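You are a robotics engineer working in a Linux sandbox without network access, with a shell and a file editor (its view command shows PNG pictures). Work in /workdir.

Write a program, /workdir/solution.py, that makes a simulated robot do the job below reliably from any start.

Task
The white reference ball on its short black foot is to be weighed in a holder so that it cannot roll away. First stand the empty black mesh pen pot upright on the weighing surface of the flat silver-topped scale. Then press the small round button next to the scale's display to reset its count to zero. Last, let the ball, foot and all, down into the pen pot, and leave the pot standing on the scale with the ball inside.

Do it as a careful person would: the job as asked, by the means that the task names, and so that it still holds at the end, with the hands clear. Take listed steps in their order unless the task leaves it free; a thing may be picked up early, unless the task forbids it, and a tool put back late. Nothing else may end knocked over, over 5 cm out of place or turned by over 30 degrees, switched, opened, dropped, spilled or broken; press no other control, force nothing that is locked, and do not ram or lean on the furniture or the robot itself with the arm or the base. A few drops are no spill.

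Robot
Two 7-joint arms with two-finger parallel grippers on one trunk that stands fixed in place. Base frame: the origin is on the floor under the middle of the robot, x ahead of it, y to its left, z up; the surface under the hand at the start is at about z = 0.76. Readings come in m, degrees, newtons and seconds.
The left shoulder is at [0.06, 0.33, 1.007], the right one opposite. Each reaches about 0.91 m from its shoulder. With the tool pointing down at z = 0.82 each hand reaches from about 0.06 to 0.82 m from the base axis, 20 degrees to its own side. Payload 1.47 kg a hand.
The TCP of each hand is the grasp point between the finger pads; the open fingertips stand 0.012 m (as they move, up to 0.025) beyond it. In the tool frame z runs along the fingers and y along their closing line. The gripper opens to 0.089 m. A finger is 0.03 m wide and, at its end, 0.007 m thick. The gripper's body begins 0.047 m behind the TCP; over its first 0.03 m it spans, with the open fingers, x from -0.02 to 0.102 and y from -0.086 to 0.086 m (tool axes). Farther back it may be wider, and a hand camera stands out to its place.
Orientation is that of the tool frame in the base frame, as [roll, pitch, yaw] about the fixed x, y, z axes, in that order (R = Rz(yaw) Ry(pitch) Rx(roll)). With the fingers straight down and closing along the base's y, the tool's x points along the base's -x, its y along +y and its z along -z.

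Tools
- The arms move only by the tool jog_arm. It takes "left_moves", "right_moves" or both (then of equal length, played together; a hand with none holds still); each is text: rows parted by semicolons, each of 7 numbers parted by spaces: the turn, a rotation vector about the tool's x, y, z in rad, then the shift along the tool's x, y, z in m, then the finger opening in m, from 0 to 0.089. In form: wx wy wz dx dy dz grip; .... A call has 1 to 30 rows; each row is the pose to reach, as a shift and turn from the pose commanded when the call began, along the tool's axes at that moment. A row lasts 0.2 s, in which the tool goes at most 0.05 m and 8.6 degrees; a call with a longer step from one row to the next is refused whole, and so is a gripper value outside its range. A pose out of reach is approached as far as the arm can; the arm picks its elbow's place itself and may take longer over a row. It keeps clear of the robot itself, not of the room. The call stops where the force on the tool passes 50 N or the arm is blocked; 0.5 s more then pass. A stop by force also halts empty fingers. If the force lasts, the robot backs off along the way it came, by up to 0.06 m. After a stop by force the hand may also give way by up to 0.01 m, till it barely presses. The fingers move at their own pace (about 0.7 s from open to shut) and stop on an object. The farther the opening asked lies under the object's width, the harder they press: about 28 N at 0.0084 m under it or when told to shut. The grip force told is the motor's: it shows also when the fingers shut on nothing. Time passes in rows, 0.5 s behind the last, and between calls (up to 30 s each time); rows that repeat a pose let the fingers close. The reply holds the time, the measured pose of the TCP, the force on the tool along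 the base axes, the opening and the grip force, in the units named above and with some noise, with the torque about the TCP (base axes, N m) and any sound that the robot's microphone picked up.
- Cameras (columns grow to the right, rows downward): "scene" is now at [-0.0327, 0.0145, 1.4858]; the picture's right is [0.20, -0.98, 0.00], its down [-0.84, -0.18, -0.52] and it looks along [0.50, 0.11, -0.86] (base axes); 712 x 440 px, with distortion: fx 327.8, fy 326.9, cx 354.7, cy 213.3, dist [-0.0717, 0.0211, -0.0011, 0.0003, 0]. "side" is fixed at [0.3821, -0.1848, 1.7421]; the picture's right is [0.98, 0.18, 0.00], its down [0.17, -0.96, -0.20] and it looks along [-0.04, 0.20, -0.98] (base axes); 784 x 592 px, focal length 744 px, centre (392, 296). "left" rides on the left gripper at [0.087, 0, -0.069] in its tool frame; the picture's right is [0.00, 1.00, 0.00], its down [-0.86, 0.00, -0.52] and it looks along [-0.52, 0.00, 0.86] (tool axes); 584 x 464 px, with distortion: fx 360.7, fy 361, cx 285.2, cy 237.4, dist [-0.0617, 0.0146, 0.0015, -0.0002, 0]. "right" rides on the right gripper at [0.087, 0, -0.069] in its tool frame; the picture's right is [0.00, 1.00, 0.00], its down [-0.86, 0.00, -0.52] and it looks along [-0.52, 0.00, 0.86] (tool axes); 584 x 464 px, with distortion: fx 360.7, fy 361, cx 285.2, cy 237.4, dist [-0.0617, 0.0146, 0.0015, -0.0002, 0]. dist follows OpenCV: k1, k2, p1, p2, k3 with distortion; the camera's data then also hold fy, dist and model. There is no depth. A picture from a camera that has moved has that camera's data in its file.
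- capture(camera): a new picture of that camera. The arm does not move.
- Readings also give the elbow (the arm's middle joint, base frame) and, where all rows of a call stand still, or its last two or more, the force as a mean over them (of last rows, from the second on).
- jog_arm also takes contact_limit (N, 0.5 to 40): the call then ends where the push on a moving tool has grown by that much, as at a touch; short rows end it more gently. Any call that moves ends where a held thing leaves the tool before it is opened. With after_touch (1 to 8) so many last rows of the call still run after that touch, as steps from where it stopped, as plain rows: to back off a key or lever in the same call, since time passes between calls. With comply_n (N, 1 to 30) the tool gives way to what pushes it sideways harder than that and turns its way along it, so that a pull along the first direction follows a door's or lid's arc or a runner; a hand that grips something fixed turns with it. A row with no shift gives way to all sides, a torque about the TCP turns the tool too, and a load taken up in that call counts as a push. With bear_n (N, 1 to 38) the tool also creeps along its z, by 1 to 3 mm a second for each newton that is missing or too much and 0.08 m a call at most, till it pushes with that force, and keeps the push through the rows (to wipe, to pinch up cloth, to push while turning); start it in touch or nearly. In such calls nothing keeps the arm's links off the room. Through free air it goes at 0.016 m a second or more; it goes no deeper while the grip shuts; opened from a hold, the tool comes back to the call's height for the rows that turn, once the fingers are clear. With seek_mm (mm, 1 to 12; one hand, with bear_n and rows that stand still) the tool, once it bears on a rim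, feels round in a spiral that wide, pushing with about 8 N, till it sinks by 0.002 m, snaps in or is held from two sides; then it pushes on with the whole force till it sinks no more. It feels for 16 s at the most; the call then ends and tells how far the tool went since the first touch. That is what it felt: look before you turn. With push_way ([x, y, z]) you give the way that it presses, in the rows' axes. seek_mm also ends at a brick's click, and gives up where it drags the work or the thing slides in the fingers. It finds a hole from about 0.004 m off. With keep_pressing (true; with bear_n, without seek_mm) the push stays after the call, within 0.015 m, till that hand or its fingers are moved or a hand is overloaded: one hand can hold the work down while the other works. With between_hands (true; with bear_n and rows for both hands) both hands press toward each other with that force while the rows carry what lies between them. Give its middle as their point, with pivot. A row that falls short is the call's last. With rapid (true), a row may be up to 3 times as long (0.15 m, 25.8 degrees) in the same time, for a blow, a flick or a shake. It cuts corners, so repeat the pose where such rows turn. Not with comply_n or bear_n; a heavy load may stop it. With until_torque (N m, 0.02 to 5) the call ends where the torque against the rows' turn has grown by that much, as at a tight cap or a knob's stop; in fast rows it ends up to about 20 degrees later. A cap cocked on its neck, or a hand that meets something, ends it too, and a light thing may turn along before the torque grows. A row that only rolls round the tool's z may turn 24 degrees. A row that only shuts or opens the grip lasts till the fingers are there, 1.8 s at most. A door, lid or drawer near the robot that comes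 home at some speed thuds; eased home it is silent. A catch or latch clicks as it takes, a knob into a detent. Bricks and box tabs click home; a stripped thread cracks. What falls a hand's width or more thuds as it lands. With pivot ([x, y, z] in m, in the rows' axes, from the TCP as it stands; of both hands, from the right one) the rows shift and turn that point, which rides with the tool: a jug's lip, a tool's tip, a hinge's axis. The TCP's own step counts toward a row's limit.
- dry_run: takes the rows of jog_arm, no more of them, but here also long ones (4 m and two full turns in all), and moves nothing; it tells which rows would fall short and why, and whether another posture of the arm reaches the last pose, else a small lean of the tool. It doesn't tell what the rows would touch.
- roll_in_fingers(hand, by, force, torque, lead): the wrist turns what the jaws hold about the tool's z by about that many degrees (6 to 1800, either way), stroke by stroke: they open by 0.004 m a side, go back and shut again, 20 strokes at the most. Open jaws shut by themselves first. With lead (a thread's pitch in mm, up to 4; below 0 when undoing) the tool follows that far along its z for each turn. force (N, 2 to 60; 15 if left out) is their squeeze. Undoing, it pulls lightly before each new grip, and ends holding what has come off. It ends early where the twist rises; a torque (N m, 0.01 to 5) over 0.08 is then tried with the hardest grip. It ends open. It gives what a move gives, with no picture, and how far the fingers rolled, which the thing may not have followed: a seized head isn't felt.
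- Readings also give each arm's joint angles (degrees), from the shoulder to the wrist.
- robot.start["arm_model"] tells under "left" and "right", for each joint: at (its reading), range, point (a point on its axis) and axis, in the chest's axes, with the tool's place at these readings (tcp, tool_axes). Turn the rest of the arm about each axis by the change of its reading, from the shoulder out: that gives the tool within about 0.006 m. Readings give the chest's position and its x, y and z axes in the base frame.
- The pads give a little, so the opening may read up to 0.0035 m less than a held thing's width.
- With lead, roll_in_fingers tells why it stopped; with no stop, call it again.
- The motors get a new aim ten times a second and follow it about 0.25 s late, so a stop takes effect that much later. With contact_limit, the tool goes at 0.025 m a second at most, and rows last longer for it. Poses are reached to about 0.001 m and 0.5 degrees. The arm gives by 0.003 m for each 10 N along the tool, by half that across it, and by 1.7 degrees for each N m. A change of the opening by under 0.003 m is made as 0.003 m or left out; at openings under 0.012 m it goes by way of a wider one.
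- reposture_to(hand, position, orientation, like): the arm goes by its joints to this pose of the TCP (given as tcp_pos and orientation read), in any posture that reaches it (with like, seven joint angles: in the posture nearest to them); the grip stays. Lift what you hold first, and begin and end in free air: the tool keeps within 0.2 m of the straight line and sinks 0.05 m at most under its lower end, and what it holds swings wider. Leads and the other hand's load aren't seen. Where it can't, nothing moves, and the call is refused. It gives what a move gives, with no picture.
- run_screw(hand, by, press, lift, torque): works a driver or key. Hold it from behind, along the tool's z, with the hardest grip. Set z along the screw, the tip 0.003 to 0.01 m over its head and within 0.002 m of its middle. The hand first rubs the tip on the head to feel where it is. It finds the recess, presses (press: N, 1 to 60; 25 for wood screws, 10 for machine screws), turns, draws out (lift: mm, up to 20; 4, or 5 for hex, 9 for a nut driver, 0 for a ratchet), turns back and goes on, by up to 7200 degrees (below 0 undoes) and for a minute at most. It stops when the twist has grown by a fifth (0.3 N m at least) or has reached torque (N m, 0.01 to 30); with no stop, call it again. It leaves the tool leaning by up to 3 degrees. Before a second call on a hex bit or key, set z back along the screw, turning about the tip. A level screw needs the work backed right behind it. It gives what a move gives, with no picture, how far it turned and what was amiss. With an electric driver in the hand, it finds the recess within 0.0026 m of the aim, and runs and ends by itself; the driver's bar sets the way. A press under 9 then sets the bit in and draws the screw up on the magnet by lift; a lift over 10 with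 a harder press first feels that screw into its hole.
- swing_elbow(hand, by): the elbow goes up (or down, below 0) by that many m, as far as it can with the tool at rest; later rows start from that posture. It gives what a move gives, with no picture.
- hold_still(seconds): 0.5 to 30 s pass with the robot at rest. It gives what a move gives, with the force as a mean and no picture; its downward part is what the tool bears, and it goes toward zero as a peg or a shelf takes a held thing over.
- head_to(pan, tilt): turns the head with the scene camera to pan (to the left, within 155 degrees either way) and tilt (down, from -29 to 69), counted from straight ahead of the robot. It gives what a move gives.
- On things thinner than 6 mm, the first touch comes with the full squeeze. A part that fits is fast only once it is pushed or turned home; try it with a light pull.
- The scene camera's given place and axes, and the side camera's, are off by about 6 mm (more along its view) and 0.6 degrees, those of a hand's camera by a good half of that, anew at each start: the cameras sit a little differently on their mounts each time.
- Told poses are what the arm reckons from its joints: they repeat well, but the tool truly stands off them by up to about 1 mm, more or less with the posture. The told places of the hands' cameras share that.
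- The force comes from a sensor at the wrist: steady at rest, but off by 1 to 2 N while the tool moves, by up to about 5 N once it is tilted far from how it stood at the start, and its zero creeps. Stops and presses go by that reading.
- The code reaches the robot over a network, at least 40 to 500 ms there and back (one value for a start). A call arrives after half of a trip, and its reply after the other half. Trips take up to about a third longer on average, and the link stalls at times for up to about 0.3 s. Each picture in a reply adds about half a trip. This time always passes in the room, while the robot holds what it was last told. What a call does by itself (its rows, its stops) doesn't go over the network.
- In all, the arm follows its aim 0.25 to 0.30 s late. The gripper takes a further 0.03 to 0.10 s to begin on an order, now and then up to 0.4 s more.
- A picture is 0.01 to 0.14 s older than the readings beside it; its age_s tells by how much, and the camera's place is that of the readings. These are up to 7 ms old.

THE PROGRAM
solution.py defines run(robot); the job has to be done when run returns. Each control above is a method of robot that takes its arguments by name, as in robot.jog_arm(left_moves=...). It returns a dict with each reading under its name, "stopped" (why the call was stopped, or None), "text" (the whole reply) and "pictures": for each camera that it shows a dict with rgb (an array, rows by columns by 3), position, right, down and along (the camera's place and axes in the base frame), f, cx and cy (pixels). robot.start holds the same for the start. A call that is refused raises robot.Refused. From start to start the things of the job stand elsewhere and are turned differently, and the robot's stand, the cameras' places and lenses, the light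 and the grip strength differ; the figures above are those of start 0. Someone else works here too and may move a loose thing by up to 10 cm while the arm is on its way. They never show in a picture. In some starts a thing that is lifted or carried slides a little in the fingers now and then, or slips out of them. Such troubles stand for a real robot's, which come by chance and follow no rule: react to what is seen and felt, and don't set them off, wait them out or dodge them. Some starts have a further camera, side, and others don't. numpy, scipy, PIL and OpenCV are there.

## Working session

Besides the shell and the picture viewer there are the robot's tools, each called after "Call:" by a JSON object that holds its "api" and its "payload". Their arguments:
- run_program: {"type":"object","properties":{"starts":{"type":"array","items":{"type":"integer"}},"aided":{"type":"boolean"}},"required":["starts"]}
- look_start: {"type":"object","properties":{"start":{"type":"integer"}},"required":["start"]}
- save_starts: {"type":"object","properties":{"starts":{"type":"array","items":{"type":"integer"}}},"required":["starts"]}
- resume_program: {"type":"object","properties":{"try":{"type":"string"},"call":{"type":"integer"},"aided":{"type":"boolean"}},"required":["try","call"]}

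Start 0 reads:
clock: 0.0
left_tcp_pos: [0.3795, 0.0962, 1.1755]
left_orientation: [180.0, 0.0, 179.9]
left_contact_force: [0.0, 0.0, 0.0]
left_moment: [0.0, 0.0, 0.0]
left_grip_width: 0.0887
left_gripper_force: 0.1
left_joint angles: [47.0, -12.4, -9.0, 95.4, -1.9, 96.9, -142.0]
left_elbow: [0.058, 0.345, 1.304]
right_tcp_pos: [0.3821, -0.2607, 1.0737]
right_orientation: [-179.9, 0.0, 180.0]
right_contact_force: [0.0, 0.0, 0.0]
right_moment: [0.0, 0.0, 0.0]
right_grip_width: 0.0887
right_gripper_force: 0.0
right_joint angles: [73.7, -43.9, -41.2, 124.8, -27.2, 91.0, -139.0]
right_elbow: [0.0439, -0.5071, 1.2459]
chest position: [0.0001, -0.0001, 1.007]
chest axes: [[1.0, -0.0002, 0.0], [0.0002, 1.0, 0.0], [0.0, 0.0, 1.0]]
head pan, tilt: [11.8, 59.0]
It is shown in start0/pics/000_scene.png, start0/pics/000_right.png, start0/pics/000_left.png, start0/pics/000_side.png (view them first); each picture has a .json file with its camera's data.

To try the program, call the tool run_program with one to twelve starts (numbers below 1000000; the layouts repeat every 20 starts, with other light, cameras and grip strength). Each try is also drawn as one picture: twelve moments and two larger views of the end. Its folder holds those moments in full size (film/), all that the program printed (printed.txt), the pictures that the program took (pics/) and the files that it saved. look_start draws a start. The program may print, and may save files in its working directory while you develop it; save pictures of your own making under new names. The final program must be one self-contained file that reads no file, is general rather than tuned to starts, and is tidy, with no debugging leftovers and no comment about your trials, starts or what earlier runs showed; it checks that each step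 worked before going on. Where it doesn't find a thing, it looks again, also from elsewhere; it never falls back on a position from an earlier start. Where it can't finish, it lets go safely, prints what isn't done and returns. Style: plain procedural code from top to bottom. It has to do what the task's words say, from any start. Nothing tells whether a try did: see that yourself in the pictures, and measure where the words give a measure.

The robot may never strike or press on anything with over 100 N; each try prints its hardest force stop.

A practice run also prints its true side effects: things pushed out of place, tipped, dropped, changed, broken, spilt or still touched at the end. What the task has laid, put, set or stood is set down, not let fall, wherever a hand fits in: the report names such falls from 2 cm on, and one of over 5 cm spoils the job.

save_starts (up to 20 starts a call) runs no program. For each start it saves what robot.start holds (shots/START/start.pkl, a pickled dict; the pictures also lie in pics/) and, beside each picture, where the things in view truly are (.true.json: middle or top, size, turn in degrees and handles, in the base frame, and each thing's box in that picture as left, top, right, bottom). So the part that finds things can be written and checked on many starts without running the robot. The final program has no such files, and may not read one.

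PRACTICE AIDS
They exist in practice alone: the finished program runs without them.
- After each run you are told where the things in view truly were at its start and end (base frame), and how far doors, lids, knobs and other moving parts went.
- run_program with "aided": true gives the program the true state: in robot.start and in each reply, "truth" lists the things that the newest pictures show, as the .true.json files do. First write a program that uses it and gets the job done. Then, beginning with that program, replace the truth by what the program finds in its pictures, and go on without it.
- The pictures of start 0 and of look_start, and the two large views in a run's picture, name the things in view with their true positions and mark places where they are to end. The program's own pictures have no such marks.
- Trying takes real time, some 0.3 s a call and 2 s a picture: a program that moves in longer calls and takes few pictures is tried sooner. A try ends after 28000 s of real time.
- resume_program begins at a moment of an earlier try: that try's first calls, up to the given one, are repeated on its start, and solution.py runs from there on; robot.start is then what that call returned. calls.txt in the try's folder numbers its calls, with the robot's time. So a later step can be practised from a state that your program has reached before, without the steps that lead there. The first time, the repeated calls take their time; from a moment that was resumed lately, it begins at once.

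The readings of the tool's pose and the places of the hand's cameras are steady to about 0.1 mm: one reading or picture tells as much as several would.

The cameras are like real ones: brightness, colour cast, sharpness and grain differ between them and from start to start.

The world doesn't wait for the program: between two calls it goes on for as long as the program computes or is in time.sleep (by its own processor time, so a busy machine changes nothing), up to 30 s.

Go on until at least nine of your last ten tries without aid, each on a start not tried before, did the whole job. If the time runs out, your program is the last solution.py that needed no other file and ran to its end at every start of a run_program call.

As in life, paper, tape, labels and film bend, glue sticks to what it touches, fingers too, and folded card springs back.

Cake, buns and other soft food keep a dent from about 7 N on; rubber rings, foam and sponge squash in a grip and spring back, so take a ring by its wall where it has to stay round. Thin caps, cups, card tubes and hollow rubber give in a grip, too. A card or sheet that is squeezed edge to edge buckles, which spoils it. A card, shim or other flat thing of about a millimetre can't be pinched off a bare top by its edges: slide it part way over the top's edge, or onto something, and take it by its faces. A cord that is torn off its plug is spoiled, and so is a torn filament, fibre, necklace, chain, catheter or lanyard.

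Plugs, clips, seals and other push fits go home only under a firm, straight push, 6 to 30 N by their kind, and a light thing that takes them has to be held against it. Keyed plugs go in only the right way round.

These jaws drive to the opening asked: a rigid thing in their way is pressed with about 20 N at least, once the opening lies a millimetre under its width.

```bash
cd /workdir; ls -laR . | head -50; cat start0/pics/*.json; nproc; free -g; python3 -c "import cv2, scipy, numpy; print(cv2.__version__, scipy.__version__, numpy.__version__)"
```

```text
.:
total 16
drwxr-xr-x  4 agent agent 4096 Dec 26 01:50 .
drwxr-xr-x 22 root  root  4096 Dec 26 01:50 ..
drwxr-xr-x  2 agent agent 4096 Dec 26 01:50 pics
drwxr-xr-x  3 agent agent 4096 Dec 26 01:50 start0

./pics:
total 8
drwxr-xr-x 2 agent agent 4096 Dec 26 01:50 .
drwxr-xr-x 4 agent agent 4096 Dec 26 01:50 ..

./start0:
total 12
drwxr-xr-x 3 agent agent 4096 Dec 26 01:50 .
drwxr-xr-x 4 agent agent 4096 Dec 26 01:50 ..
drwxr-xr-x 2 agent agent 4096 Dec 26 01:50 pics

./start0/pics:
total 1876
drwxr-xr-x 2 agent agent   4096 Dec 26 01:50 .
drwxr-xr-x 3 agent agent   4096 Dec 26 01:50 ..
-rw-r--r-- 1 agent agent    273 Jan  1  1970 000_left.json
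-rw-r--r-- 1 agent agent 385343 Jan  1  1970 000_left.png
-rw-r--r-- 1 agent agent    274 Jan  1  1970 000_right.json
-rw-r--r-- 1 agent agent 401571 Jan  1  1970 000_right.png
-rw-r--r-- 1 agent agent    277 Jan  1  1970 000_scene.json
-rw-r--r-- 1 agent agent 464452 Jan  1  1970 000_scene.png
-rw-r--r-- 1 agent agent    197 Jan  1  1970 000_side.json
-rw-r--r-- 1 agent agent 634690 Jan  1  1970 000_side.png
{"position": [0.2924, 0.0968, 1.245], "right": [0.002, 1.0, 0.0002], "down": [0.8561, -0.0018, 0.5168], "along": [0.5168, -0.0008, -0.8561], "f": 360.7, "cx": 285.2, "cy": 237.4, "fy": 361.0, "dist": [-0.0617, 0.0146, 0.0015, -0.0002, 0], "model": "radial", "age_s": 0.032}{"position": [0.2952, -0.2604, 1.1426], "right": [0.0017, 1.0, -0.0], "down": [0.8558, -0.0015, 0.5173], "along": [0.5173, -0.0009, -0.8558], "f": 360.7, "cx": 285.2, "cy": 237.4, "fy": 361.0, "dist": [-0.0617, 0.0146, 0.0015, -0.0002, 0], "model": "radial", "age_s": 0.023}{"position": [-0.0327, 0.0145, 1.4858], "right": [0.2049, -0.9788, 0.0], "down": [-0.8389, -0.1756, -0.5151], "along": [0.5042, 0.1055, -0.8571], "f": 327.8, "cx": 354.7, "cy": 213.3, "fy": 326.9, "dist": [-0.0717, 0.0211, -0.0011, 0.0003, 0], "model": "radial", "age_s": 0.04}{"position": [0.3821, -0.1848, 1.7421], "right": [0.9839, 0.1786, 0.0], "down": [0.175, -0.9642, -0.1993], "along": [-0.0356, 0.1961, -0.9799], "f": 744.2, "cx": 392.0, "cy": 296.0, "age_s": 0.045}2
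               total        used        free      shared  buff/cache   available
Mem:               3           0           3           0           0           3
Swap:              0           0           0
4.12.0 1.16.1 2.3.5
```

View /workdir/start0/pics/000_scene.png

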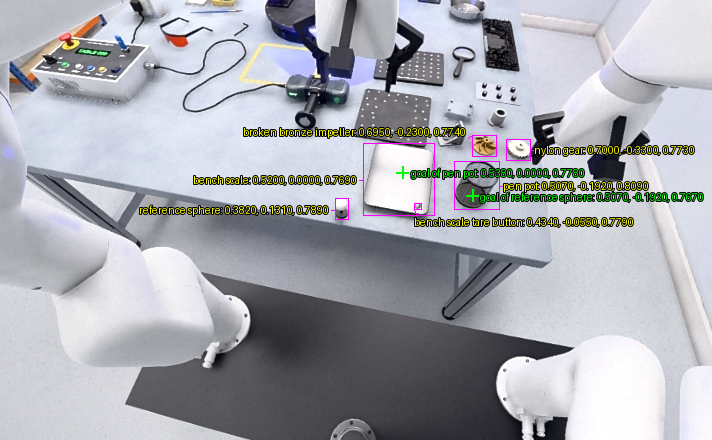

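View /workdir/start0/pics/000_right.png

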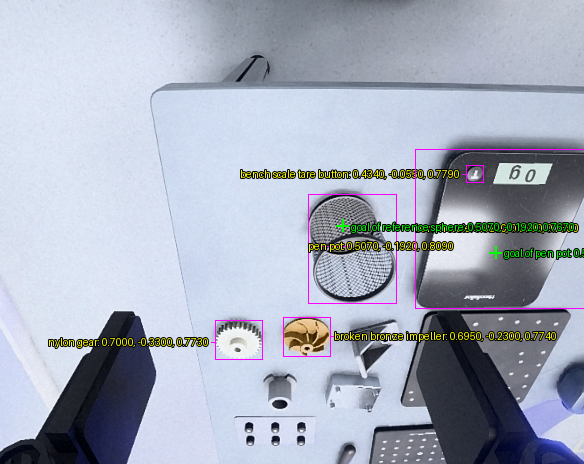

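View /workdir/start0/pics/000_left.png

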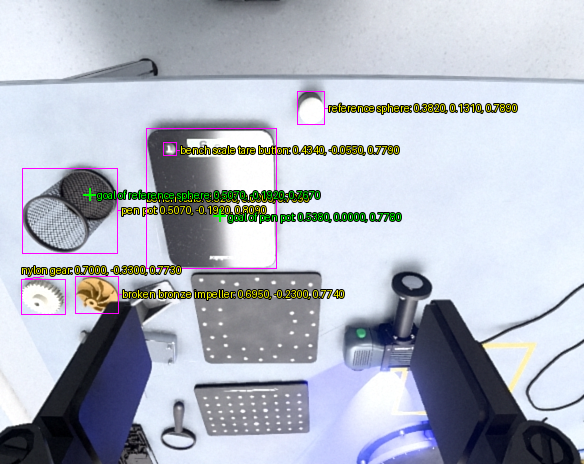

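View /workdir/start0/pics/000_side.png

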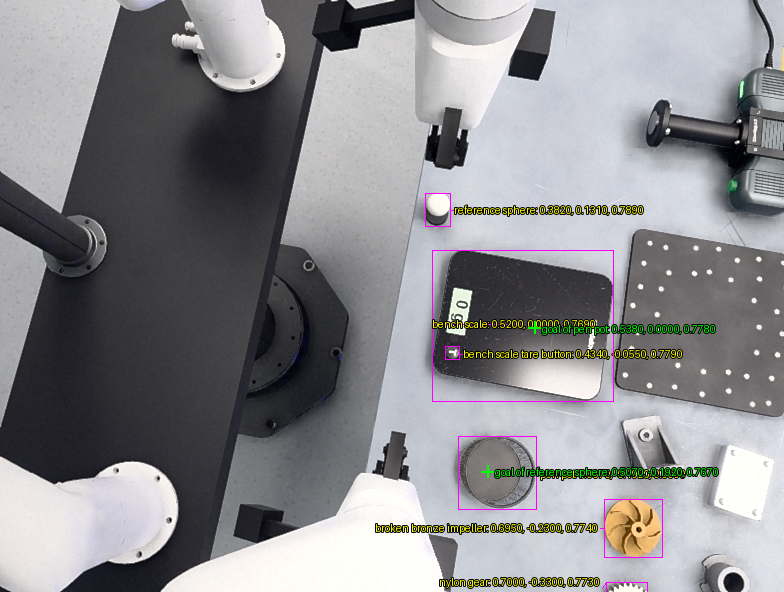

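Call:
{"api": "save_starts", "payload": {"starts": [0,1,2,3,4,5,6,7,8,9,10,11,12,13,14,15,16,17,18,19]}}

```text
shots/0: start.pkl, pics/000_scene.true.json, pics/000_right.true.json, pics/000_left.true.json, pics/000_side.true.json
shots/1: start.pkl, pics/000_scene.true.json, pics/000_right.true.json, pics/000_left.true.json, pics/000_side.true.json
shots/2: start.pkl, pics/000_scene.true.json, pics/000_right.true.json, pics/000_left.true.json, pics/000_side.true.json
shots/3: start.pkl, pics/000_scene.true.json, pics/000_right.true.json, pics/000_left.true.json, pics/000_side.true.json
shots/4: start.pkl, pics/000_scene.true.json, pics/000_right.true.json, pics/000_left.true.json, pics/000_side.true.json
shots/5: start.pkl, pics/000_scene.true.json, pics/000_right.true.json, pics/000_left.true.json, pics/000_side.true.json
shots/6: start.pkl, pics/000_scene.true.json, pics/000_right.true.json, pics/000_left.true.json, pics/000_side.true.json
shots/7: start.pkl, pics/000_scene.true.json, pics/000_right.true.json, pics/000_left.true.json, pics/000_side.true.json
shots/8: start.pkl, pics/000_scene.true.json, pics/000_right.true.json, pics/000_left.true.json, pics/000_side.true.json
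shots/9: start.pkl, pics/000_scene.true.json, pics/000_right.true.json, pics/000_left.true.json, pics/000_side.true.json
shots/10: start.pkl, pics/000_scene.true.json, pics/000_right.true.json, pics/000_left.true.json, pics/000_side.true.json
shots/11: start.pkl, pics/000_scene.true.json, pics/000_right.true.json, pics/000_left.true.json, pics/000_side.true.json
shots/12: start.pkl, pics/000_scene.true.json, pics/000_right.true.json, pics/000_left.true.json, pics/000_side.true.json
shots/13: start.pkl, pics/000_scene.true.json, pics/000_right.true.json, pics/000_left.true.json, pics/000_side.true.json
shots/14: start.pkl, pics/000_scene.true.json, pics/000_right.true.json, pics/000_left.true.json, pics/000_side.true.json
shots/15: start.pkl, pics/000_scene.true.json, pics/000_right.true.json, pics/000_left.true.json, pics/000_side.true.json
shots/16: start.pkl, pics/000_scene.true.json, pics/000_right.true.json, pics/000_left.true.json, pics/000_side.true.json
shots/17: start.pkl, pics/000_scene.true.json, pics/000_right.true.json, pics/000_left.true.json, pics/000_side.true.json
shots/18: start.pkl, pics/000_scene.true.json, pics/000_right.true.json, pics/000_left.true.json, pics/000_side.true.json
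shots/19: start.pkl, pics/000_scene.true.json, pics/000_right.true.json, pics/000_left.true.json, pics/000_side.true.json
```

```bash
cd /workdir; ls shots/0 shots/0/pics; cat shots/0/pics/000_scene.true.json; echo; python3 -c "
import pickle
s=pickle.load(open('shots/0/start.pkl','rb'))
for k,v in s.items():
    if k=='pictures':
        for c,p in v.items():
            print(c,{a:(b if a!='rgb' else b.shape) for a,b in p.items()})
    else: print(k,repr(v))
"
```

```text
shots/0:
pics
start.pkl

shots/0/pics:
000_left.json
000_left.png
000_left.true.json
000_right.json
000_right.png
000_right.true.json
000_scene.json
000_scene.png
000_scene.true.json
000_side.json
000_side.png
000_side.true.json
{"time_s": 0.0, "things": [{"name": "pen pot", "centre": [0.507, -0.192, 0.809], "size": [0.08, 0.08, 0.098], "yaw": -132.0, "tilt": 0, "foot_top_z": [0.76, 0.858], "box": [454, 161, 499, 209]}, {"name": "bench scale pan", "top": [0.538, 0.0, 0.778], "size": [0.146, 0.14], "yaw": -90.0}, {"name": "bench scale tare button", "centre": [0.434, -0.055, 0.779], "handles": [[0.434, -0.055, 0.781]], "moves": "slides", "axis": [0.0, 0.0, -1.0], "now": -0.0, "shut_open": [0.0, 0.002], "box": [414, 203, 421, 209]}, {"name": "reference sphere", "centre": [0.382, 0.131, 0.789], "size": [0.032, 0.032, 0.059], "yaw": -138.0, "tilt": 0, "foot_top_z": [0.76, 0.819], "box": [335, 198, 348, 219]}, {"name": "bench scale", "centre": [0.52, 0.0, 0.769], "size": [0.17, 0.22, 0.018], "yaw": -90.0, "tilt": 0, "foot_top_z": [0.76, 0.778], "box": [363, 143, 434, 215]}, {"name": "broken bronze impeller", "centre": [0.695, -0.23, 0.774], "size": [0.07, 0.07, 0.028], "yaw": -90.0, "tilt": 0, "foot_top_z": [0.76, 0.788], "box": [472, 135, 496, 156]}, {"name": "nylon gear", "centre": [0.7, -0.33, 0.773],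 "size": [0.067, 0.067, 0.026], "yaw": -90.0, "tilt": 0, "foot_top_z": [0.76, 0.786], "box": [506, 139, 530, 160]}]}
stopped None
text 'clock: 0.0\nleft_tcp_pos: [0.3795, 0.0962, 1.1755]\nleft_orientation: [180.0, 0.0, 179.9]\nleft_contact_force: [0.0, 0.0, 0.0]\nleft_moment: [0.0, 0.0, 0.0]\nleft_grip_width: 0.0887\nleft_gripper_force: 0.1\nleft_joint angles: [47.0, -12.4, -9.0, 95.4, -1.9, 96.9, -142.0]\nleft_elbow: [0.058, 0.345, 1.304]\nright_tcp_pos: [0.3821, -0.2607, 1.0737]\nright_orientation: [-179.9, 0.0, 180.0]\nright_contact_force: [0.0, 0.0, 0.0]\nright_moment: [0.0, 0.0, 0.0]\nright_grip_width: 0.0887\nright_gripper_force: 0.0\nright_joint angles: [73.7, -43.9, -41.2, 124.8, -27.2, 91.0, -139.0]\nright_elbow: [0.0439, -0.5071, 1.2459]\nchest position: [0.0001, -0.0001, 1.007]\nchest axes: [[1.0, -0.0002, 0.0], [0.0002, 1.0, 0.0], [0.0, 0.0, 1.0]]\nhead pan, tilt: [11.8, 59.0]'
clock 0.0
left_tcp_pos [0.3795, 0.0962, 1.1755]
left_orientation [180.0, 0.0, 179.9]
left_contact_force [0.0, 0.0, 0.0]
left_moment [0.0, 0.0, 0.0]
left_grip_width 0.0887
left_gripper_force 0.1
left_joint angles [47.0, -12.4, -9.0, 95.4, -1.9, 96.9, -142.0]
left_elbow [0.058, 0.345, 1.304]
right_tcp_pos [0.3821, -0.2607, 1.0737]
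right_orientation [-179.9, 0.0, 180.0]
right_contact_force [0.0, 0.0, 0.0]
right_moment [0.0, 0.0, 0.0]
right_grip_width 0.0887
right_gripper_force 0.0
right_joint angles [73.7, -43.9, -41.2, 124.8, -27.2, 91.0, -139.0]
right_elbow [0.0439, -0.5071, 1.2459]
chest position [0.0001, -0.0001, 1.007]
chest axes [[1.0, -0.0002, 0.0], [0.0002, 1.0, 0.0], [0.0, 0.0, 1.0]]
head pan, tilt [11.8, 59.0]
scene {'position': array([-0.0327,  0.0145,  1.4858]), 'right': array([ 0.2049, -0.9788,  0.    ]), 'down': array([-0.8389, -0.1756, -0.5151]), 'along': array([ 0.5042,  0.1055, -0.8571]), 'f': 327.8, 'cx': 354.7, 'cy': 213.3, 'fy': 326.9, 'dist': array([-0.0717,  0.0211, -0.0011,  0.0003,  0.    ]), 'model': 'radial', 'age_s': 0.04, 'rgb': (440, 712, 3)}
right {'position': array([ 0.2952, -0.2604,  1.1426]), 'right': array([ 0.0017,  1.    , -0.    ]), 'down': array([ 0.8558, -0.0015,  0.5173]), 'along': array([ 0.5173, -0.0009, -0.8558]), 'f': 360.7, 'cx': 285.2, 'cy': 237.4, 'fy': 361.0, 'dist': array([-0.0617,  0.0146,  0.0015, -0.0002,  0.    ]), 'model': 'radial', 'age_s': 0.023, 'rgb': (464, 584, 3)}
left {'position': array([0.2924, 0.0968, 1.245 ]), 'right': array([2.e-03, 1.e+00, 2.e-04]), 'down': array([ 0.8561, -0.0018,  0.5168]), 'along': array([ 5.168e-01, -8.000e-04, -8.561e-01]), 'f': 360.7, 'cx': 285.2, 'cy': 237.4, 'fy': 361.0, 'dist': array([-0.0617,  0.0146,  0.0015, -0.0002,  0.    ]), 'model': 'radial', 'age_s': 0.032, 'rgb': (464, 584, 3)}
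side {'position': array([ 0.3821, -0.1848,  1.7421]), 'right': array([0.9839, 0.1786, 0.    ]), 'down': array([ 0.175 , -0.9642, -0.1993]), 'along': array([-0.0356,  0.1961, -0.9799]), 'f': 744.2, 'cx': 392.0, 'cy': 296.0, 'age_s': 0.045, 'rgb': (592, 784, 3)}
arm_model {'left': {'at': [47.03, -12.44, -8.99, 95.43, -1.92, 96.86, -142.01], 'range': [[-175.0, 175.0], [-116.0, 118.0], [-175.0, 175.0], [-3.0, 181.0], [-175.0, 175.0], [-95.0, 178.0], [-175.0, 175.0]], 'point': [[0.06, 0.33, 0.0], [0.06, 0.33, 0.0], [0.017, 0.3762, 0.2861], [0.0575, 0.3447, 0.2973], [0.3197, 0.143, 0.4151], [0.3197, 0.143, 0.4151], [0.3795, 0.0962, 0.3181]], 'axis': [[0.0, 0.0, -1.0], [0.7317, 0.6816, 0.0], [0.1469, -0.1577, -0.9765], [0.6188, 0.7848, -0.0337], [-0.7821, 0.6116, -0.1195], [0.616, 0.7878, -0.0003], [0.0002, 0.0003, 1.0]], 'slides': [False, False, False, False, False, False, False], 'tcp': [0.3795, 0.0962, 0.1683], 'tool_axes': [[-1.0, 0.0007, 0.0002], [0.0007, 1.0, -0.0003], [-0.0002, -0.0003, -1.0]]}, 'right': {'at': [73.72, -43.88, -41.15, 124.78, -27.2, 91.02, -138.98], 'range': [[-175.0, 175.0], [-116.0, 118.0], [-175.0, 175.0], [-3.0, 181.0], [-175.0, 175.0], [-95.0, 178.0], [-175.0, 175.0]], 'point': [[0.06, -0.33, 0.0], [0.06, -0.33, 0.0], [0.0031, -0.525, 0.2112], [0.0442, -0.5073, 0.2386], [0.325, -0.3102, 0.3136], [0.325, -0.3102, 0.3136], [0.3824, -0.2604, 0.2165]], 'axis': [[0.0, 0.0, 1.0], [-0.9599, 0.2803, 0.0], [-0.1943, -0.6654, 0.7207], [-0.5898, 0.6664, 0.4562], [0.7547, 0.6559, 0.0176], [-0.656, 0.7548, -0.001], [0.0005, -0.0009, -1.0]], 'slides': [False, False, False, False, False, False, False], 'tcp': [0.3824, -0.2605, 0.0667], 'tool_axes': [[-1.0, 0.0004, -0.0005], [0.0004, 1.0, -0.0009], [0.0005, -0.0009, -1.0]]}}
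```

```bash
cd /workdir; python3 -c "
import pickle,json,glob
for i in range(20):
    s=pickle.load(open(f'shots/{i}/start.pkl','rb'))
    T={}
    for f in glob.glob(f'shots/{i}/pics/*.true.json'):
        d=json.load(open(f))
        d=d if isinstance(d,list) else d.get('things',d)
        for t in d:
            T[t['name']]=t
    print(i,list(s['pictures']),s['left_tcp_pos'],s['right_tcp_pos'],s['left_orientation'],s['right_orientation'],s['chest position'],s['head pan, tilt'])
    for n,t in T.items():
        print('    ',{k:v for k,v in t.items() if k!='box'})
"
```

```text
0 ['scene', 'right', 'left', 'side'] [0.3795, 0.0962, 1.1755] [0.3821, -0.2607, 1.0737] [180.0, 0.0, 179.9] [-179.9, 0.0, 180.0] [0.0001, -0.0001, 1.007] [11.8, 59.0]
     {'name': 'pen pot', 'centre': [0.507, -0.192, 0.809], 'size': [0.08, 0.08, 0.098], 'yaw': -132.0, 'tilt': 0, 'foot_top_z': [0.76, 0.858]}
     {'name': 'bench scale pan', 'top': [0.538, 0.0, 0.778], 'size': [0.146, 0.14], 'yaw': -90.0}
     {'name': 'bench scale tare button', 'centre': [0.434, -0.055, 0.779], 'handles': [[0.434, -0.055, 0.781]], 'moves': 'slides', 'axis': [0.0, 0.0, -1.0], 'now': -0.0, 'shut_open': [0.0, 0.002]}
     {'name': 'reference sphere', 'centre': [0.382, 0.131, 0.789], 'size': [0.032, 0.032, 0.059], 'yaw': -138.0, 'tilt': 0, 'foot_top_z': [0.76, 0.819]}
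     {'name': 'bench scale', 'centre': [0.52, 0.0, 0.769], 'size': [0.17, 0.22, 0.018], 'yaw': -90.0, 'tilt': 0, 'foot_top_z': [0.76, 0.778]}
     {'name': 'broken bronze impeller', 'centre': [0.695, -0.23, 0.774], 'size': [0.07, 0.07, 0.028], 'yaw': -90.0, 'tilt': 0, 'foot_top_z': [0.76, 0.788]}
     {'name': 'nylon gear', 'centre': [0.7, -0.33, 0.773], 'size': [0.067, 0.067, 0.026], 'yaw': -90.0, 'tilt': 0, 'foot_top_z': [0.76, 0.786]}
1 ['scene', 'right', 'left', 'side'] [0.3818, 0.088, 1.0907] [0.3806, -0.2635, 1.1102] [180.0, 0.1, -180.0] [-180.0, 0.0, 180.0] [-0.0001, -0.0, 1.007] [6.9, 57.4]
     {'name': 'pen pot', 'centre': [0.493, -0.311, 0.809], 'size': [0.08, 0.08, 0.098], 'yaw': 174.0, 'tilt': 0, 'foot_top_z': [0.76, 0.858]}
     {'name': 'bench scale pan', 'top': [0.488, -0.05, 0.778], 'size': [0.146, 0.14], 'yaw': -90.0}
     {'name': 'bench scale tare button', 'centre': [0.384, -0.105, 0.779], 'handles': [[0.384, -0.105, 0.781]], 'moves': 'slides', 'axis': [0.0, 0.0, -1.0], 'now': -0.0, 'shut_open': [0.0, 0.002]}
     {'name': 'reference sphere', 'centre': [0.462, 0.14, 0.789], 'size': [0.032, 0.032, 0.059], 'yaw': -124.0, 'tilt': 0, 'foot_top_z': [0.76, 0.819]}
     {'name': 'bench scale', 'centre': [0.47, -0.05, 0.769], 'size': [0.17, 0.22, 0.018], 'yaw': -90.0, 'tilt': 0, 'foot_top_z': [0.76, 0.778]}
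     {'name': 'broken bronze impeller', 'centre': [0.645, -0.28, 0.774], 'size': [0.07, 0.07, 0.028], 'yaw': -90.0, 'tilt': 0, 'foot_top_z': [0.76, 0.788]}
     {'name': 'cast bracket', 'centre': [0.65, -0.175, 0.785], 'size': [0.07, 0.05, 0.05], 'yaw': -70.0, 'tilt': 0, 'foot_top_z': [0.76, 0.81]}
2 ['scene', 'right', 'left', 'side'] [0.3786, 0.0997, 1.1474] [0.3787, -0.2653, 1.1022] [180.0, 0.0, 180.0] [180.0, 0.0, 180.0] [-0.0001, 0.0001, 1.0068] [3.8, 52.0]
     {'name': 'pen pot', 'centre': [0.404, -0.27, 0.809], 'size': [0.08, 0.08, 0.098], 'yaw': -164.0, 'tilt': 0, 'foot_top_z': [0.76, 0.858]}
     {'name': 'bench scale pan', 'top': [0.538, -0.05, 0.778], 'size': [0.146, 0.14], 'yaw': -90.0}
     {'name': 'bench scale tare button', 'centre': [0.434, -0.105, 0.779], 'handles': [[0.434, -0.105, 0.781]], 'moves': 'slides', 'axis': [0.0, 0.0, -1.0], 'now': -0.0, 'shut_open': [0.0, 0.002]}
     {'name': 'reference sphere', 'centre': [0.608, 0.363, 0.789], 'size': [0.032, 0.032, 0.059], 'yaw': 156.0, 'tilt': 0, 'foot_top_z': [0.76, 0.819]}
     {'name': 'bench scale', 'centre': [0.52, -0.05, 0.769], 'size': [0.17, 0.22, 0.018], 'yaw': -90.0, 'tilt': 0, 'foot_top_z': [0.76, 0.778]}
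3 ['scene', 'right', 'left', 'side'] [0.3822, 0.0846, 1.1219] [0.3066, -0.2443, 1.1578] [180.0, 0.0, -180.0] [180.0, 0.1, -180.0] [-0.0, -0.0001, 1.007] [-8.5, 48.1]
     {'name': 'pen pot', 'centre': [0.404, -0.389, 0.809], 'size': [0.08, 0.08, 0.098], 'yaw': 132.0, 'tilt': 0, 'foot_top_z': [0.76, 0.858]}
     {'name': 'bench scale pan', 'top': [0.538, -0.05, 0.778], 'size': [0.146, 0.14], 'yaw': -90.0}
     {'name': 'bench scale tare button', 'centre': [0.434, -0.105, 0.779], 'handles': [[0.434, -0.105, 0.781]], 'moves': 'slides', 'axis': [0.0, 0.0, -1.0], 'now': -0.0, 'shut_open': [0.0, 0.002]}
     {'name': 'reference sphere', 'centre': [0.553, 0.321, 0.789], 'size': [0.032, 0.032, 0.059], 'yaw': 37.0, 'tilt': 0, 'foot_top_z': [0.76, 0.819]}
     {'name': 'bench scale', 'centre': [0.52, -0.05, 0.769], 'size': [0.17, 0.22, 0.018], 'yaw': -90.0, 'tilt': 0, 'foot_top_z': [0.76, 0.778]}
4 ['scene', 'right', 'left', 'side'] [0.4575, 0.0699, 1.1281] [0.3339, -0.2045, 1.1591] [-180.0, 0.0, -180.0] [180.0, 0.0, 180.0] [0.0001, -0.0, 1.0069] [1.1, 49.0]
     {'name': 'pen pot', 'centre': [0.417, -0.345, 0.809], 'size': [0.08, 0.08, 0.098], 'yaw': 142.0, 'tilt': 0, 'foot_top_z': [0.76, 0.858]}
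     {'name': 'bench scale pan', 'top': [0.538, 0.0, 0.778], 'size': [0.146, 0.14], 'yaw': -90.0}
     {'name': 'bench scale tare button', 'centre': [0.434, -0.055, 0.779], 'handles': [[0.434, -0.055, 0.781]], 'moves': 'slides', 'axis': [0.0, 0.0, -1.0], 'now': -0.0, 'shut_open': [0.0, 0.002]}
     {'name': 'reference sphere', 'centre': [0.403, 0.232, 0.789], 'size': [0.032, 0.032, 0.059], 'yaw': -166.0, 'tilt': 0, 'foot_top_z': [0.76, 0.819]}
     {'name': 'bench scale', 'centre': [0.52, 0.0, 0.769], 'size': [0.17, 0.22, 0.018], 'yaw': -90.0, 'tilt': 0, 'foot_top_z': [0.76, 0.778]}
5 ['scene', 'right', 'left', 'side'] [0.3594, 0.155, 1.1585] [0.3606, -0.1518, 1.0988] [-179.9, 0.1, 179.9] [180.0, 0.1, -179.9] [-0.0001, -0.0001, 1.0071] [14.6, 50.6]
     {'name': 'pen pot', 'centre': [0.461, -0.227, 0.809], 'size': [0.08, 0.08, 0.098], 'yaw': -150.0, 'tilt': 0, 'foot_top_z': [0.76, 0.858]}
     {'name': 'bench scale pan', 'top': [0.488, 0.05, 0.778], 'size': [0.146, 0.14], 'yaw': -90.0}
     {'name': 'bench scale tare button', 'centre': [0.384, -0.005, 0.779], 'handles': [[0.384, -0.005, 0.781]], 'moves': 'slides', 'axis': [0.0, 0.0, -1.0], 'now': -0.0, 'shut_open': [0.0, 0.002]}
     {'name': 'reference sphere', 'centre': [0.336, 0.274, 0.789], 'size': [0.032, 0.032, 0.059], 'yaw': 15.0, 'tilt': 0, 'foot_top_z': [0.76, 0.819]}
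     {'name': 'bench scale', 'centre': [0.47, 0.05, 0.769], 'size': [0.17, 0.22, 0.018], 'yaw': -90.0, 'tilt': 0, 'foot_top_z': [0.76, 0.778]}
     {'name': 'broken bronze impeller', 'centre': [0.645, -0.18, 0.774], 'size': [0.07, 0.07, 0.028], 'yaw': -90.0, 'tilt': 0, 'foot_top_z': [0.76, 0.788]}
     {'name': 'cast bracket', 'centre': [0.65, -0.075, 0.785], 'size': [0.07, 0.05, 0.05], 'yaw': -70.0, 'tilt': 0, 'foot_top_z': [0.76, 0.81]}
6 ['scene', 'right', 'left', 'side'] [0.3845, 0.0756, 1.1173] [0.3353, -0.2014, 1.1691] [180.0, 0.1, 180.0] [-179.9, 0.0, -180.0] [-0.0003, -0.0001, 1.007] [-4.0, 63.8]
     {'name': 'pen pot', 'centre': [0.353, -0.245, 0.809], 'size': [0.08, 0.08, 0.098], 'yaw': -139.0, 'tilt': 0, 'foot_top_z': [0.76, 0.858]}
     {'name': 'bench scale pan', 'top': [0.488, -0.05, 0.778], 'size': [0.146, 0.14], 'yaw': -90.0}
     {'name': 'bench scale tare button', 'centre': [0.384, -0.105, 0.779], 'handles': [[0.384, -0.105, 0.781]], 'moves': 'slides', 'axis': [0.0, 0.0, -1.0], 'now': -0.0, 'shut_open': [0.0, 0.002]}
     {'name': 'reference sphere', 'centre': [0.454, 0.208, 0.789], 'size': [0.032, 0.032, 0.059], 'yaw': -111.0, 'tilt': 0, 'foot_top_z': [0.76, 0.819]}
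     {'name': 'bench scale', 'centre': [0.47, -0.05, 0.769], 'size': [0.17, 0.22, 0.018], 'yaw': -90.0, 'tilt': 0, 'foot_top_z': [0.76, 0.778]}
7 ['scene', 'right', 'left', 'side'] [0.3467, 0.1821, 1.1265] [0.3613, -0.1494, 1.0828] [179.9, 0.0, -180.0] [-180.0, 0.0, -179.9] [-0.0, -0.0, 1.0068] [-8.6, 41.2]
     {'name': 'pen pot', 'centre': [0.488, -0.149, 0.809], 'size': [0.08, 0.08, 0.098], 'yaw': -144.0, 'tilt': 0, 'foot_top_z': [0.76, 0.858]}
     {'name': 'bench scale pan', 'top': [0.588, 0.05, 0.778], 'size': [0.146, 0.14], 'yaw': -90.0}
     {'name': 'bench scale tare button', 'centre': [0.484, -0.005, 0.779], 'handles': [[0.484, -0.005, 0.781]], 'moves': 'slides', 'axis': [0.0, 0.0, -1.0], 'now': -0.0, 'shut_open': [0.0, 0.002]}
     {'name': 'reference sphere', 'centre': [0.477, 0.276, 0.789], 'size': [0.032, 0.032, 0.059], 'yaw': -114.0, 'tilt': 0, 'foot_top_z': [0.76, 0.819]}
     {'name': 'bench scale', 'centre': [0.57, 0.05, 0.769], 'size': [0.17, 0.22, 0.018], 'yaw': -90.0, 'tilt': 0, 'foot_top_z': [0.76, 0.778]}
8 ['scene', 'right', 'left', 'side'] [0.3902, -0.0345, 1.0976] [0.4336, -0.4753, 1.1368] [180.0, 0.0, 180.0] [-179.9, -0.1, -179.9] [0.0002, 0.0, 1.0071] [-18.2, 56.3]
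     {'name': 'pen pot', 'centre': [0.342, -0.381, 0.809], 'size': [0.08, 0.08, 0.098], 'yaw': -133.0, 'tilt': 0, 'foot_top_z': [0.76, 0.858]}
     {'name': 'bench scale pan', 'top': [0.488, -0.05, 0.778], 'size': [0.146, 0.14], 'yaw': -90.0}
     {'name': 'bench scale tare button', 'centre': [0.384, -0.105, 0.779], 'handles': [[0.384, -0.105, 0.781]], 'moves': 'slides', 'axis': [0.0, 0.0, -1.0], 'now': -0.0, 'shut_open': [0.0, 0.002]}
     {'name': 'reference sphere', 'centre': [0.383, 0.102, 0.789], 'size': [0.032, 0.032, 0.059], 'yaw': -61.0, 'tilt': 0, 'foot_top_z': [0.76, 0.819]}
     {'name': 'bench scale', 'centre': [0.47, -0.05, 0.769], 'size': [0.17, 0.22, 0.018], 'yaw': -90.0, 'tilt': 0, 'foot_top_z': [0.76, 0.778]}
     {'name': 'nylon gear', 'centre': [0.65, -0.38, 0.773], 'size': [0.067, 0.067, 0.026], 'yaw': -90.0, 'tilt': 0, 'foot_top_z': [0.76, 0.786]}
     {'name': 'cast bracket', 'centre': [0.65, -0.175, 0.785], 'size': [0.07, 0.05, 0.05], 'yaw': -70.0, 'tilt': 0, 'foot_top_z': [0.76, 0.81]}
9 ['scene', 'right', 'left', 'side'] [0.3772, 0.1044, 1.101] [0.3692, -0.2792, 1.1219] [-179.9, 0.0, 180.0] [180.0, 0.0, -180.0] [-0.0001, 0.0001, 1.0071] [7.8, 65.8]
     {'name': 'pen pot', 'centre': [0.463, -0.272, 0.809], 'size': [0.08, 0.08, 0.098], 'yaw': -91.0, 'tilt': 0, 'foot_top_z': [0.76, 0.858]}
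     {'name': 'bench scale pan', 'top': [0.488, 0.0, 0.778], 'size': [0.146, 0.14], 'yaw': -90.0}
     {'name': 'bench scale tare button', 'centre': [0.384, -0.055, 0.779], 'handles': [[0.384, -0.055, 0.781]], 'moves': 'slides', 'axis': [0.0, 0.0, -1.0], 'now': -0.0, 'shut_open': [0.0, 0.002]}
     {'name': 'reference sphere', 'centre': [0.322, 0.168, 0.789], 'size': [0.032, 0.032, 0.059], 'yaw': -100.0, 'tilt': 0, 'foot_top_z': [0.76, 0.819]}
     {'name': 'bench scale', 'centre': [0.47, 0.0, 0.769], 'size': [0.17, 0.22, 0.018], 'yaw': -90.0, 'tilt': 0, 'foot_top_z': [0.76, 0.778]}
10 ['scene', 'right', 'left', 'side'] [0.374, 0.1156, 1.1586] [0.3413, -0.1927, 1.1331] [180.0, 0.0, -180.0] [-180.0, 0.0, -180.0] [-0.0, 0.0, 1.007] [-3.0, 52.1]
     {'name': 'pen pot', 'centre': [0.602, -0.247, 0.809], 'size': [0.08, 0.08, 0.098], 'yaw': -23.0, 'tilt': 0, 'foot_top_z': [0.76, 0.858]}
     {'name': 'bench scale pan', 'top': [0.588, 0.0, 0.778], 'size': [0.146, 0.14], 'yaw': -90.0}
     {'name': 'bench scale tare button', 'centre': [0.484, -0.055, 0.779], 'handles': [[0.484, -0.055, 0.781]], 'moves': 'slides', 'axis': [0.0, 0.0, -1.0], 'now': -0.0, 'shut_open': [0.0, 0.002]}
     {'name': 'reference sphere', 'centre': [0.615, 0.245, 0.789], 'size': [0.032, 0.032, 0.059], 'yaw': -101.0, 'tilt': 0, 'foot_top_z': [0.76, 0.819]}
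     {'name': 'bench scale', 'centre': [0.57, 0.0, 0.769], 'size': [0.17, 0.22, 0.018], 'yaw': -90.0, 'tilt': 0, 'foot_top_z': [0.76, 0.778]}
11 ['scene', 'right', 'left', 'side'] [0.3812, 0.0899, 1.1377] [0.336, -0.2007, 1.1658] [180.0, 0.0, 180.0] [-180.0, 0.0, -180.0] [0.0, -0.0, 1.0071] [-21.0, 52.5]
     {'name': 'pen pot', 'centre': [0.434, -0.31, 0.809], 'size': [0.08, 0.08, 0.098], 'yaw': -71.0, 'tilt': 0, 'foot_top_z': [0.76, 0.858]}
     {'name': 'bench scale pan', 'top': [0.488, 0.0, 0.778], 'size': [0.146, 0.14], 'yaw': -90.0}
     {'name': 'bench scale tare button', 'centre': [0.384, -0.055, 0.779], 'handles': [[0.384, -0.055, 0.781]], 'moves': 'slides', 'axis': [0.0, 0.0, -1.0], 'now': -0.0, 'shut_open': [0.0, 0.002]}
     {'name': 'reference sphere', 'centre': [0.362, 0.226, 0.789], 'size': [0.032, 0.032, 0.059], 'yaw': -72.0, 'tilt': 0, 'foot_top_z': [0.76, 0.819]}
     {'name': 'bench scale', 'centre': [0.47, 0.0, 0.769], 'size': [0.17, 0.22, 0.018], 'yaw': -90.0, 'tilt': 0, 'foot_top_z': [0.76, 0.778]}
12 ['scene', 'right', 'left', 'side'] [0.3822, 0.0851, 1.1737] [0.4281, -0.2562, 1.1527] [-180.0, 0.1, -180.0] [180.0, 0.0, 179.9] [0.0001, -0.0, 1.007] [9.3, 41.9]
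     {'name': 'pen pot', 'centre': [0.57, -0.342, 0.809], 'size': [0.08, 0.08, 0.098], 'yaw': -164.0, 'tilt': 0, 'foot_top_z': [0.76, 0.858]}
     {'name': 'bench scale pan', 'top': [0.588, 0.0, 0.778], 'size': [0.146, 0.14], 'yaw': -90.0}
     {'name': 'bench scale tare button', 'centre': [0.484, -0.055, 0.779], 'handles': [[0.484, -0.055, 0.781]], 'moves': 'slides', 'axis': [0.0, 0.0, -1.0], 'now': -0.0, 'shut_open': [0.0, 0.002]}
     {'name': 'reference sphere', 'centre': [0.539, 0.29, 0.789], 'size': [0.032, 0.032, 0.059], 'yaw': 109.0, 'tilt': 0, 'foot_top_z': [0.76, 0.819]}
13 ['scene', 'right', 'left', 'side'] [0.3768, 0.1071, 1.0947] [0.3694, -0.2785, 1.1011] [179.8, 0.1, 179.8] [179.9, -0.1, 179.8] [0.0, -0.0001, 1.007] [-4.5, 50.9]
     {'name': 'pen pot', 'centre': [0.584, -0.208, 0.809], 'size': [0.08, 0.08, 0.098], 'yaw': -78.0, 'tilt': 0, 'foot_top_z': [0.76, 0.858]}
     {'name': 'bench scale pan', 'top': [0.588, -0.05, 0.778], 'size': [0.146, 0.14], 'yaw': -90.0}
     {'name': 'bench scale tare button', 'centre': [0.484, -0.105, 0.779], 'handles': [[0.484, -0.105, 0.781]], 'moves': 'slides', 'axis': [0.0, 0.0, -1.0], 'now': -0.0, 'shut_open': [0.0, 0.002]}
     {'name': 'reference sphere', 'centre': [0.497, 0.159, 0.789], 'size': [0.032, 0.032, 0.059], 'yaw': -121.0, 'tilt': 0, 'foot_top_z': [0.76, 0.819]}
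     {'name': 'bench scale', 'centre': [0.57, -0.05, 0.769], 'size': [0.17, 0.22, 0.018], 'yaw': -90.0, 'tilt': 0, 'foot_top_z': [0.76, 0.778]}
14 ['scene', 'right', 'left', 'side'] [0.3724, 0.122, 1.1274] [0.3824, -0.2592, 1.0905] [-179.9, 0.1, -180.0] [180.0, 0.0, -179.9] [-0.0001, 0.0, 1.007] [1.1, 51.4]
     {'name': 'pen pot', 'centre': [0.414, -0.241, 0.809], 'size': [0.08, 0.08, 0.098], 'yaw': -64.0, 'tilt': 0, 'foot_top_z': [0.76, 0.858]}
     {'name': 'bench scale pan', 'top': [0.538, 0.0, 0.778], 'size': [0.146, 0.14], 'yaw': -90.0}
     {'name': 'bench scale tare button', 'centre': [0.434, -0.055, 0.779], 'handles': [[0.434, -0.055, 0.781]], 'moves': 'slides', 'axis': [0.0, 0.0, -1.0], 'now': -0.0, 'shut_open': [0.0, 0.002]}
     {'name': 'reference sphere', 'centre': [0.376, 0.167, 0.789], 'size': [0.032, 0.032, 0.059], 'yaw': -56.0, 'tilt': 0, 'foot_top_z': [0.76, 0.819]}
     {'name': 'bench scale', 'centre': [0.52, 0.0, 0.769], 'size': [0.17, 0.22, 0.018], 'yaw': -90.0, 'tilt': 0, 'foot_top_z': [0.76, 0.778]}
15 ['scene', 'right', 'left', 'side'] [0.3178, 0.0339, 1.1756] [0.34, -0.3138, 1.1347] [180.0, -0.1, 179.9] [-180.0, 0.0, 180.0] [0.0001, 0.0001, 1.007] [3.2, 50.3]
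     {'name': 'pen pot', 'centre': [0.472, -0.355, 0.809], 'size': [0.08, 0.08, 0.098], 'yaw': 59.0, 'tilt': 0, 'foot_top_z': [0.76, 0.858]}
     {'name': 'bench scale pan', 'top': [0.538, -0.05, 0.778], 'size': [0.146, 0.14], 'yaw': -90.0}
     {'name': 'bench scale tare button', 'centre': [0.434, -0.105, 0.779], 'handles': [[0.434, -0.105, 0.781]], 'moves': 'slides', 'axis': [0.0, 0.0, -1.0], 'now': -0.0, 'shut_open': [0.0, 0.002]}
     {'name': 'reference sphere', 'centre': [0.562, 0.193, 0.789], 'size': [0.032, 0.032, 0.059], 'yaw': 42.0, 'tilt': 0, 'foot_top_z': [0.76, 0.819]}
16 ['scene', 'right', 'left', 'side'] [0.3862, 0.0644, 1.1476] [0.33, -0.2108, 1.1791] [180.0, 0.0, 180.0] [-180.0, 0.0, 180.0] [0.0001, -0.0001, 1.0071] [-17.5, 45.1]
     {'name': 'pen pot', 'centre': [0.59, -0.33, 0.809], 'size': [0.08, 0.08, 0.098], 'yaw': 126.0, 'tilt': 0, 'foot_top_z': [0.76, 0.858]}
     {'name': 'bench scale pan', 'top': [0.588, -0.05, 0.778], 'size': [0.146, 0.14], 'yaw': -90.0}
     {'name': 'bench scale tare button', 'centre': [0.484, -0.105, 0.779], 'handles': [[0.484, -0.105, 0.781]], 'moves': 'slides', 'axis': [0.0, 0.0, -1.0], 'now': -0.0, 'shut_open': [0.0, 0.002]}
     {'name': 'reference sphere', 'centre': [0.506, 0.079, 0.789], 'size': [0.032, 0.032, 0.059], 'yaw': -38.0, 'tilt': 0, 'foot_top_z': [0.76, 0.819]}
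     {'name': 'bench scale', 'centre': [0.57, -0.05, 0.769], 'size': [0.17, 0.22, 0.018], 'yaw': -90.0, 'tilt': 0, 'foot_top_z': [0.76, 0.778]}
17 ['scene', 'right', 'left', 'side'] [0.3603, 0.1516, 1.0916] [0.3414, -0.1916, 1.119] [180.0, 0.0, 179.9] [180.0, 0.0, 179.9] [-0.0001, 0.0, 1.007] [23.0, 57.6]
     {'name': 'pen pot', 'centre': [0.432, -0.157, 0.809], 'size': [0.08, 0.08, 0.098], 'yaw': -44.0, 'tilt': 0, 'foot_top_z': [0.76, 0.858]}
     {'name': 'bench scale pan', 'top': [0.488, 0.0, 0.778], 'size': [0.146, 0.14], 'yaw': -90.0}
     {'name': 'bench scale tare button', 'centre': [0.384, -0.055, 0.779], 'handles': [[0.384, -0.055, 0.781]], 'moves': 'slides', 'axis': [0.0, 0.0, -1.0], 'now': -0.0, 'shut_open': [0.0, 0.002]}
     {'name': 'reference sphere', 'centre': [0.433, 0.27, 0.789], 'size': [0.032, 0.032, 0.059], 'yaw': 39.0, 'tilt': 0, 'foot_top_z': [0.76, 0.819]}
     {'name': 'bench scale', 'centre': [0.47, 0.0, 0.769], 'size': [0.17, 0.22, 0.018], 'yaw': -90.0, 'tilt': 0, 'foot_top_z': [0.76, 0.778]}
18 ['scene', 'right', 'left', 'side'] [0.3577, 0.1595, 1.1719] [0.3468, -0.1829, 1.1193] [180.0, 0.0, -180.0] [179.9, 0.1, 179.9] [-0.0002, 0.0002, 1.0069] [-5.2, 41.3]
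     {'name': 'pen pot', 'centre': [0.443, -0.165, 0.809], 'size': [0.08, 0.08, 0.098], 'yaw': 168.0, 'tilt': 0, 'foot_top_z': [0.76, 0.858]}
     {'name': 'bench scale pan', 'top': [0.588, 0.05, 0.778], 'size': [0.146, 0.14], 'yaw': -90.0}
     {'name': 'bench scale tare button', 'centre': [0.484, -0.005, 0.779], 'handles': [[0.484, -0.005, 0.781]], 'moves': 'slides', 'axis': [0.0, 0.0, -1.0], 'now': -0.0, 'shut_open': [0.0, 0.002]}
     {'name': 'reference sphere', 'centre': [0.544, 0.195, 0.789], 'size': [0.032, 0.032, 0.059], 'yaw': 88.0, 'tilt': 0, 'foot_top_z': [0.76, 0.819]}
19 ['scene', 'right', 'left', 'side'] [0.3855, 0.0711, 1.1607] [0.3359, -0.2009, 1.1658] [180.0, 0.0, 180.0] [180.0, 0.0, 180.0] [-0.0, -0.0001, 1.0069] [-0.7, 43.8]
     {'name': 'pen pot', 'centre': [0.488, -0.272, 0.809], 'size': [0.08, 0.08, 0.098], 'yaw': -115.0, 'tilt': 0, 'foot_top_z': [0.76, 0.858]}
     {'name': 'bench scale pan', 'top': [0.538, 0.05, 0.778], 'size': [0.146, 0.14], 'yaw': -90.0}
     {'name': 'bench scale tare button', 'centre': [0.434, -0.005, 0.779], 'handles': [[0.434, -0.005, 0.781]], 'moves': 'slides', 'axis': [0.0, 0.0, -1.0], 'now': -0.0, 'shut_open': [0.0, 0.002]}
     {'name': 'reference sphere', 'centre': [0.603, 0.174, 0.789], 'size': [0.032, 0.032, 0.059], 'yaw': 27.0, 'tilt': 0, 'foot_top_z': [0.76, 0.819]}
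     {'name': 'bench scale', 'centre': [0.52, 0.05, 0.769], 'size': [0.17, 0.22, 0.018], 'yaw': -90.0, 'tilt': 0, 'foot_top_z': [0.76, 0.778]}
```

```bash
cd /workdir; mkdir -p dev tmp; cat > dev/montage.py <<'E'
import pickle,sys,cv2,numpy as np
def mont(ims,cols,out,scale=1.0):
    h=max(i.shape[0] for i in ims); w=max(i.shape[1] for i in ims)
    rows=(len(ims)+cols-1)//cols
    M=np.zeros((rows*h,cols*w,3),np.uint8)
    for k,i in enumerate(ims):
        if i.ndim==2: i=np.dstack([i]*3)
        M[k//cols*h:k//cols*h+i.shape[0],k%cols*w:k%cols*w+i.shape[1]]=i
    if scale!=1: M=cv2.resize(M,None,fx=scale,fy=scale,interpolation=cv2.INTER_AREA if scale<1 else cv2.INTER_CUBIC)
    cv2.imwrite(out,M[...,::-1])
if __name__=='__main__':
    for cam in ['scene','left','right']:
        for part,rng in enumerate([range(1,10),range(10,19)]):
            ims=[]
            for i in rng:
                s=pickle.load(open(f'shots/{i}/start.pkl','rb'))
                im=s['pictures'][cam]['rgb'].copy()
                cv2.putText(im,str(i),(10,30),0,1,(255,0,0),2)
                ims.append(im)
            mont(ims,3,f'tmp/m_{cam}{part}.png')
E
python3 dev/montage.py
```

```text
(no output)
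```

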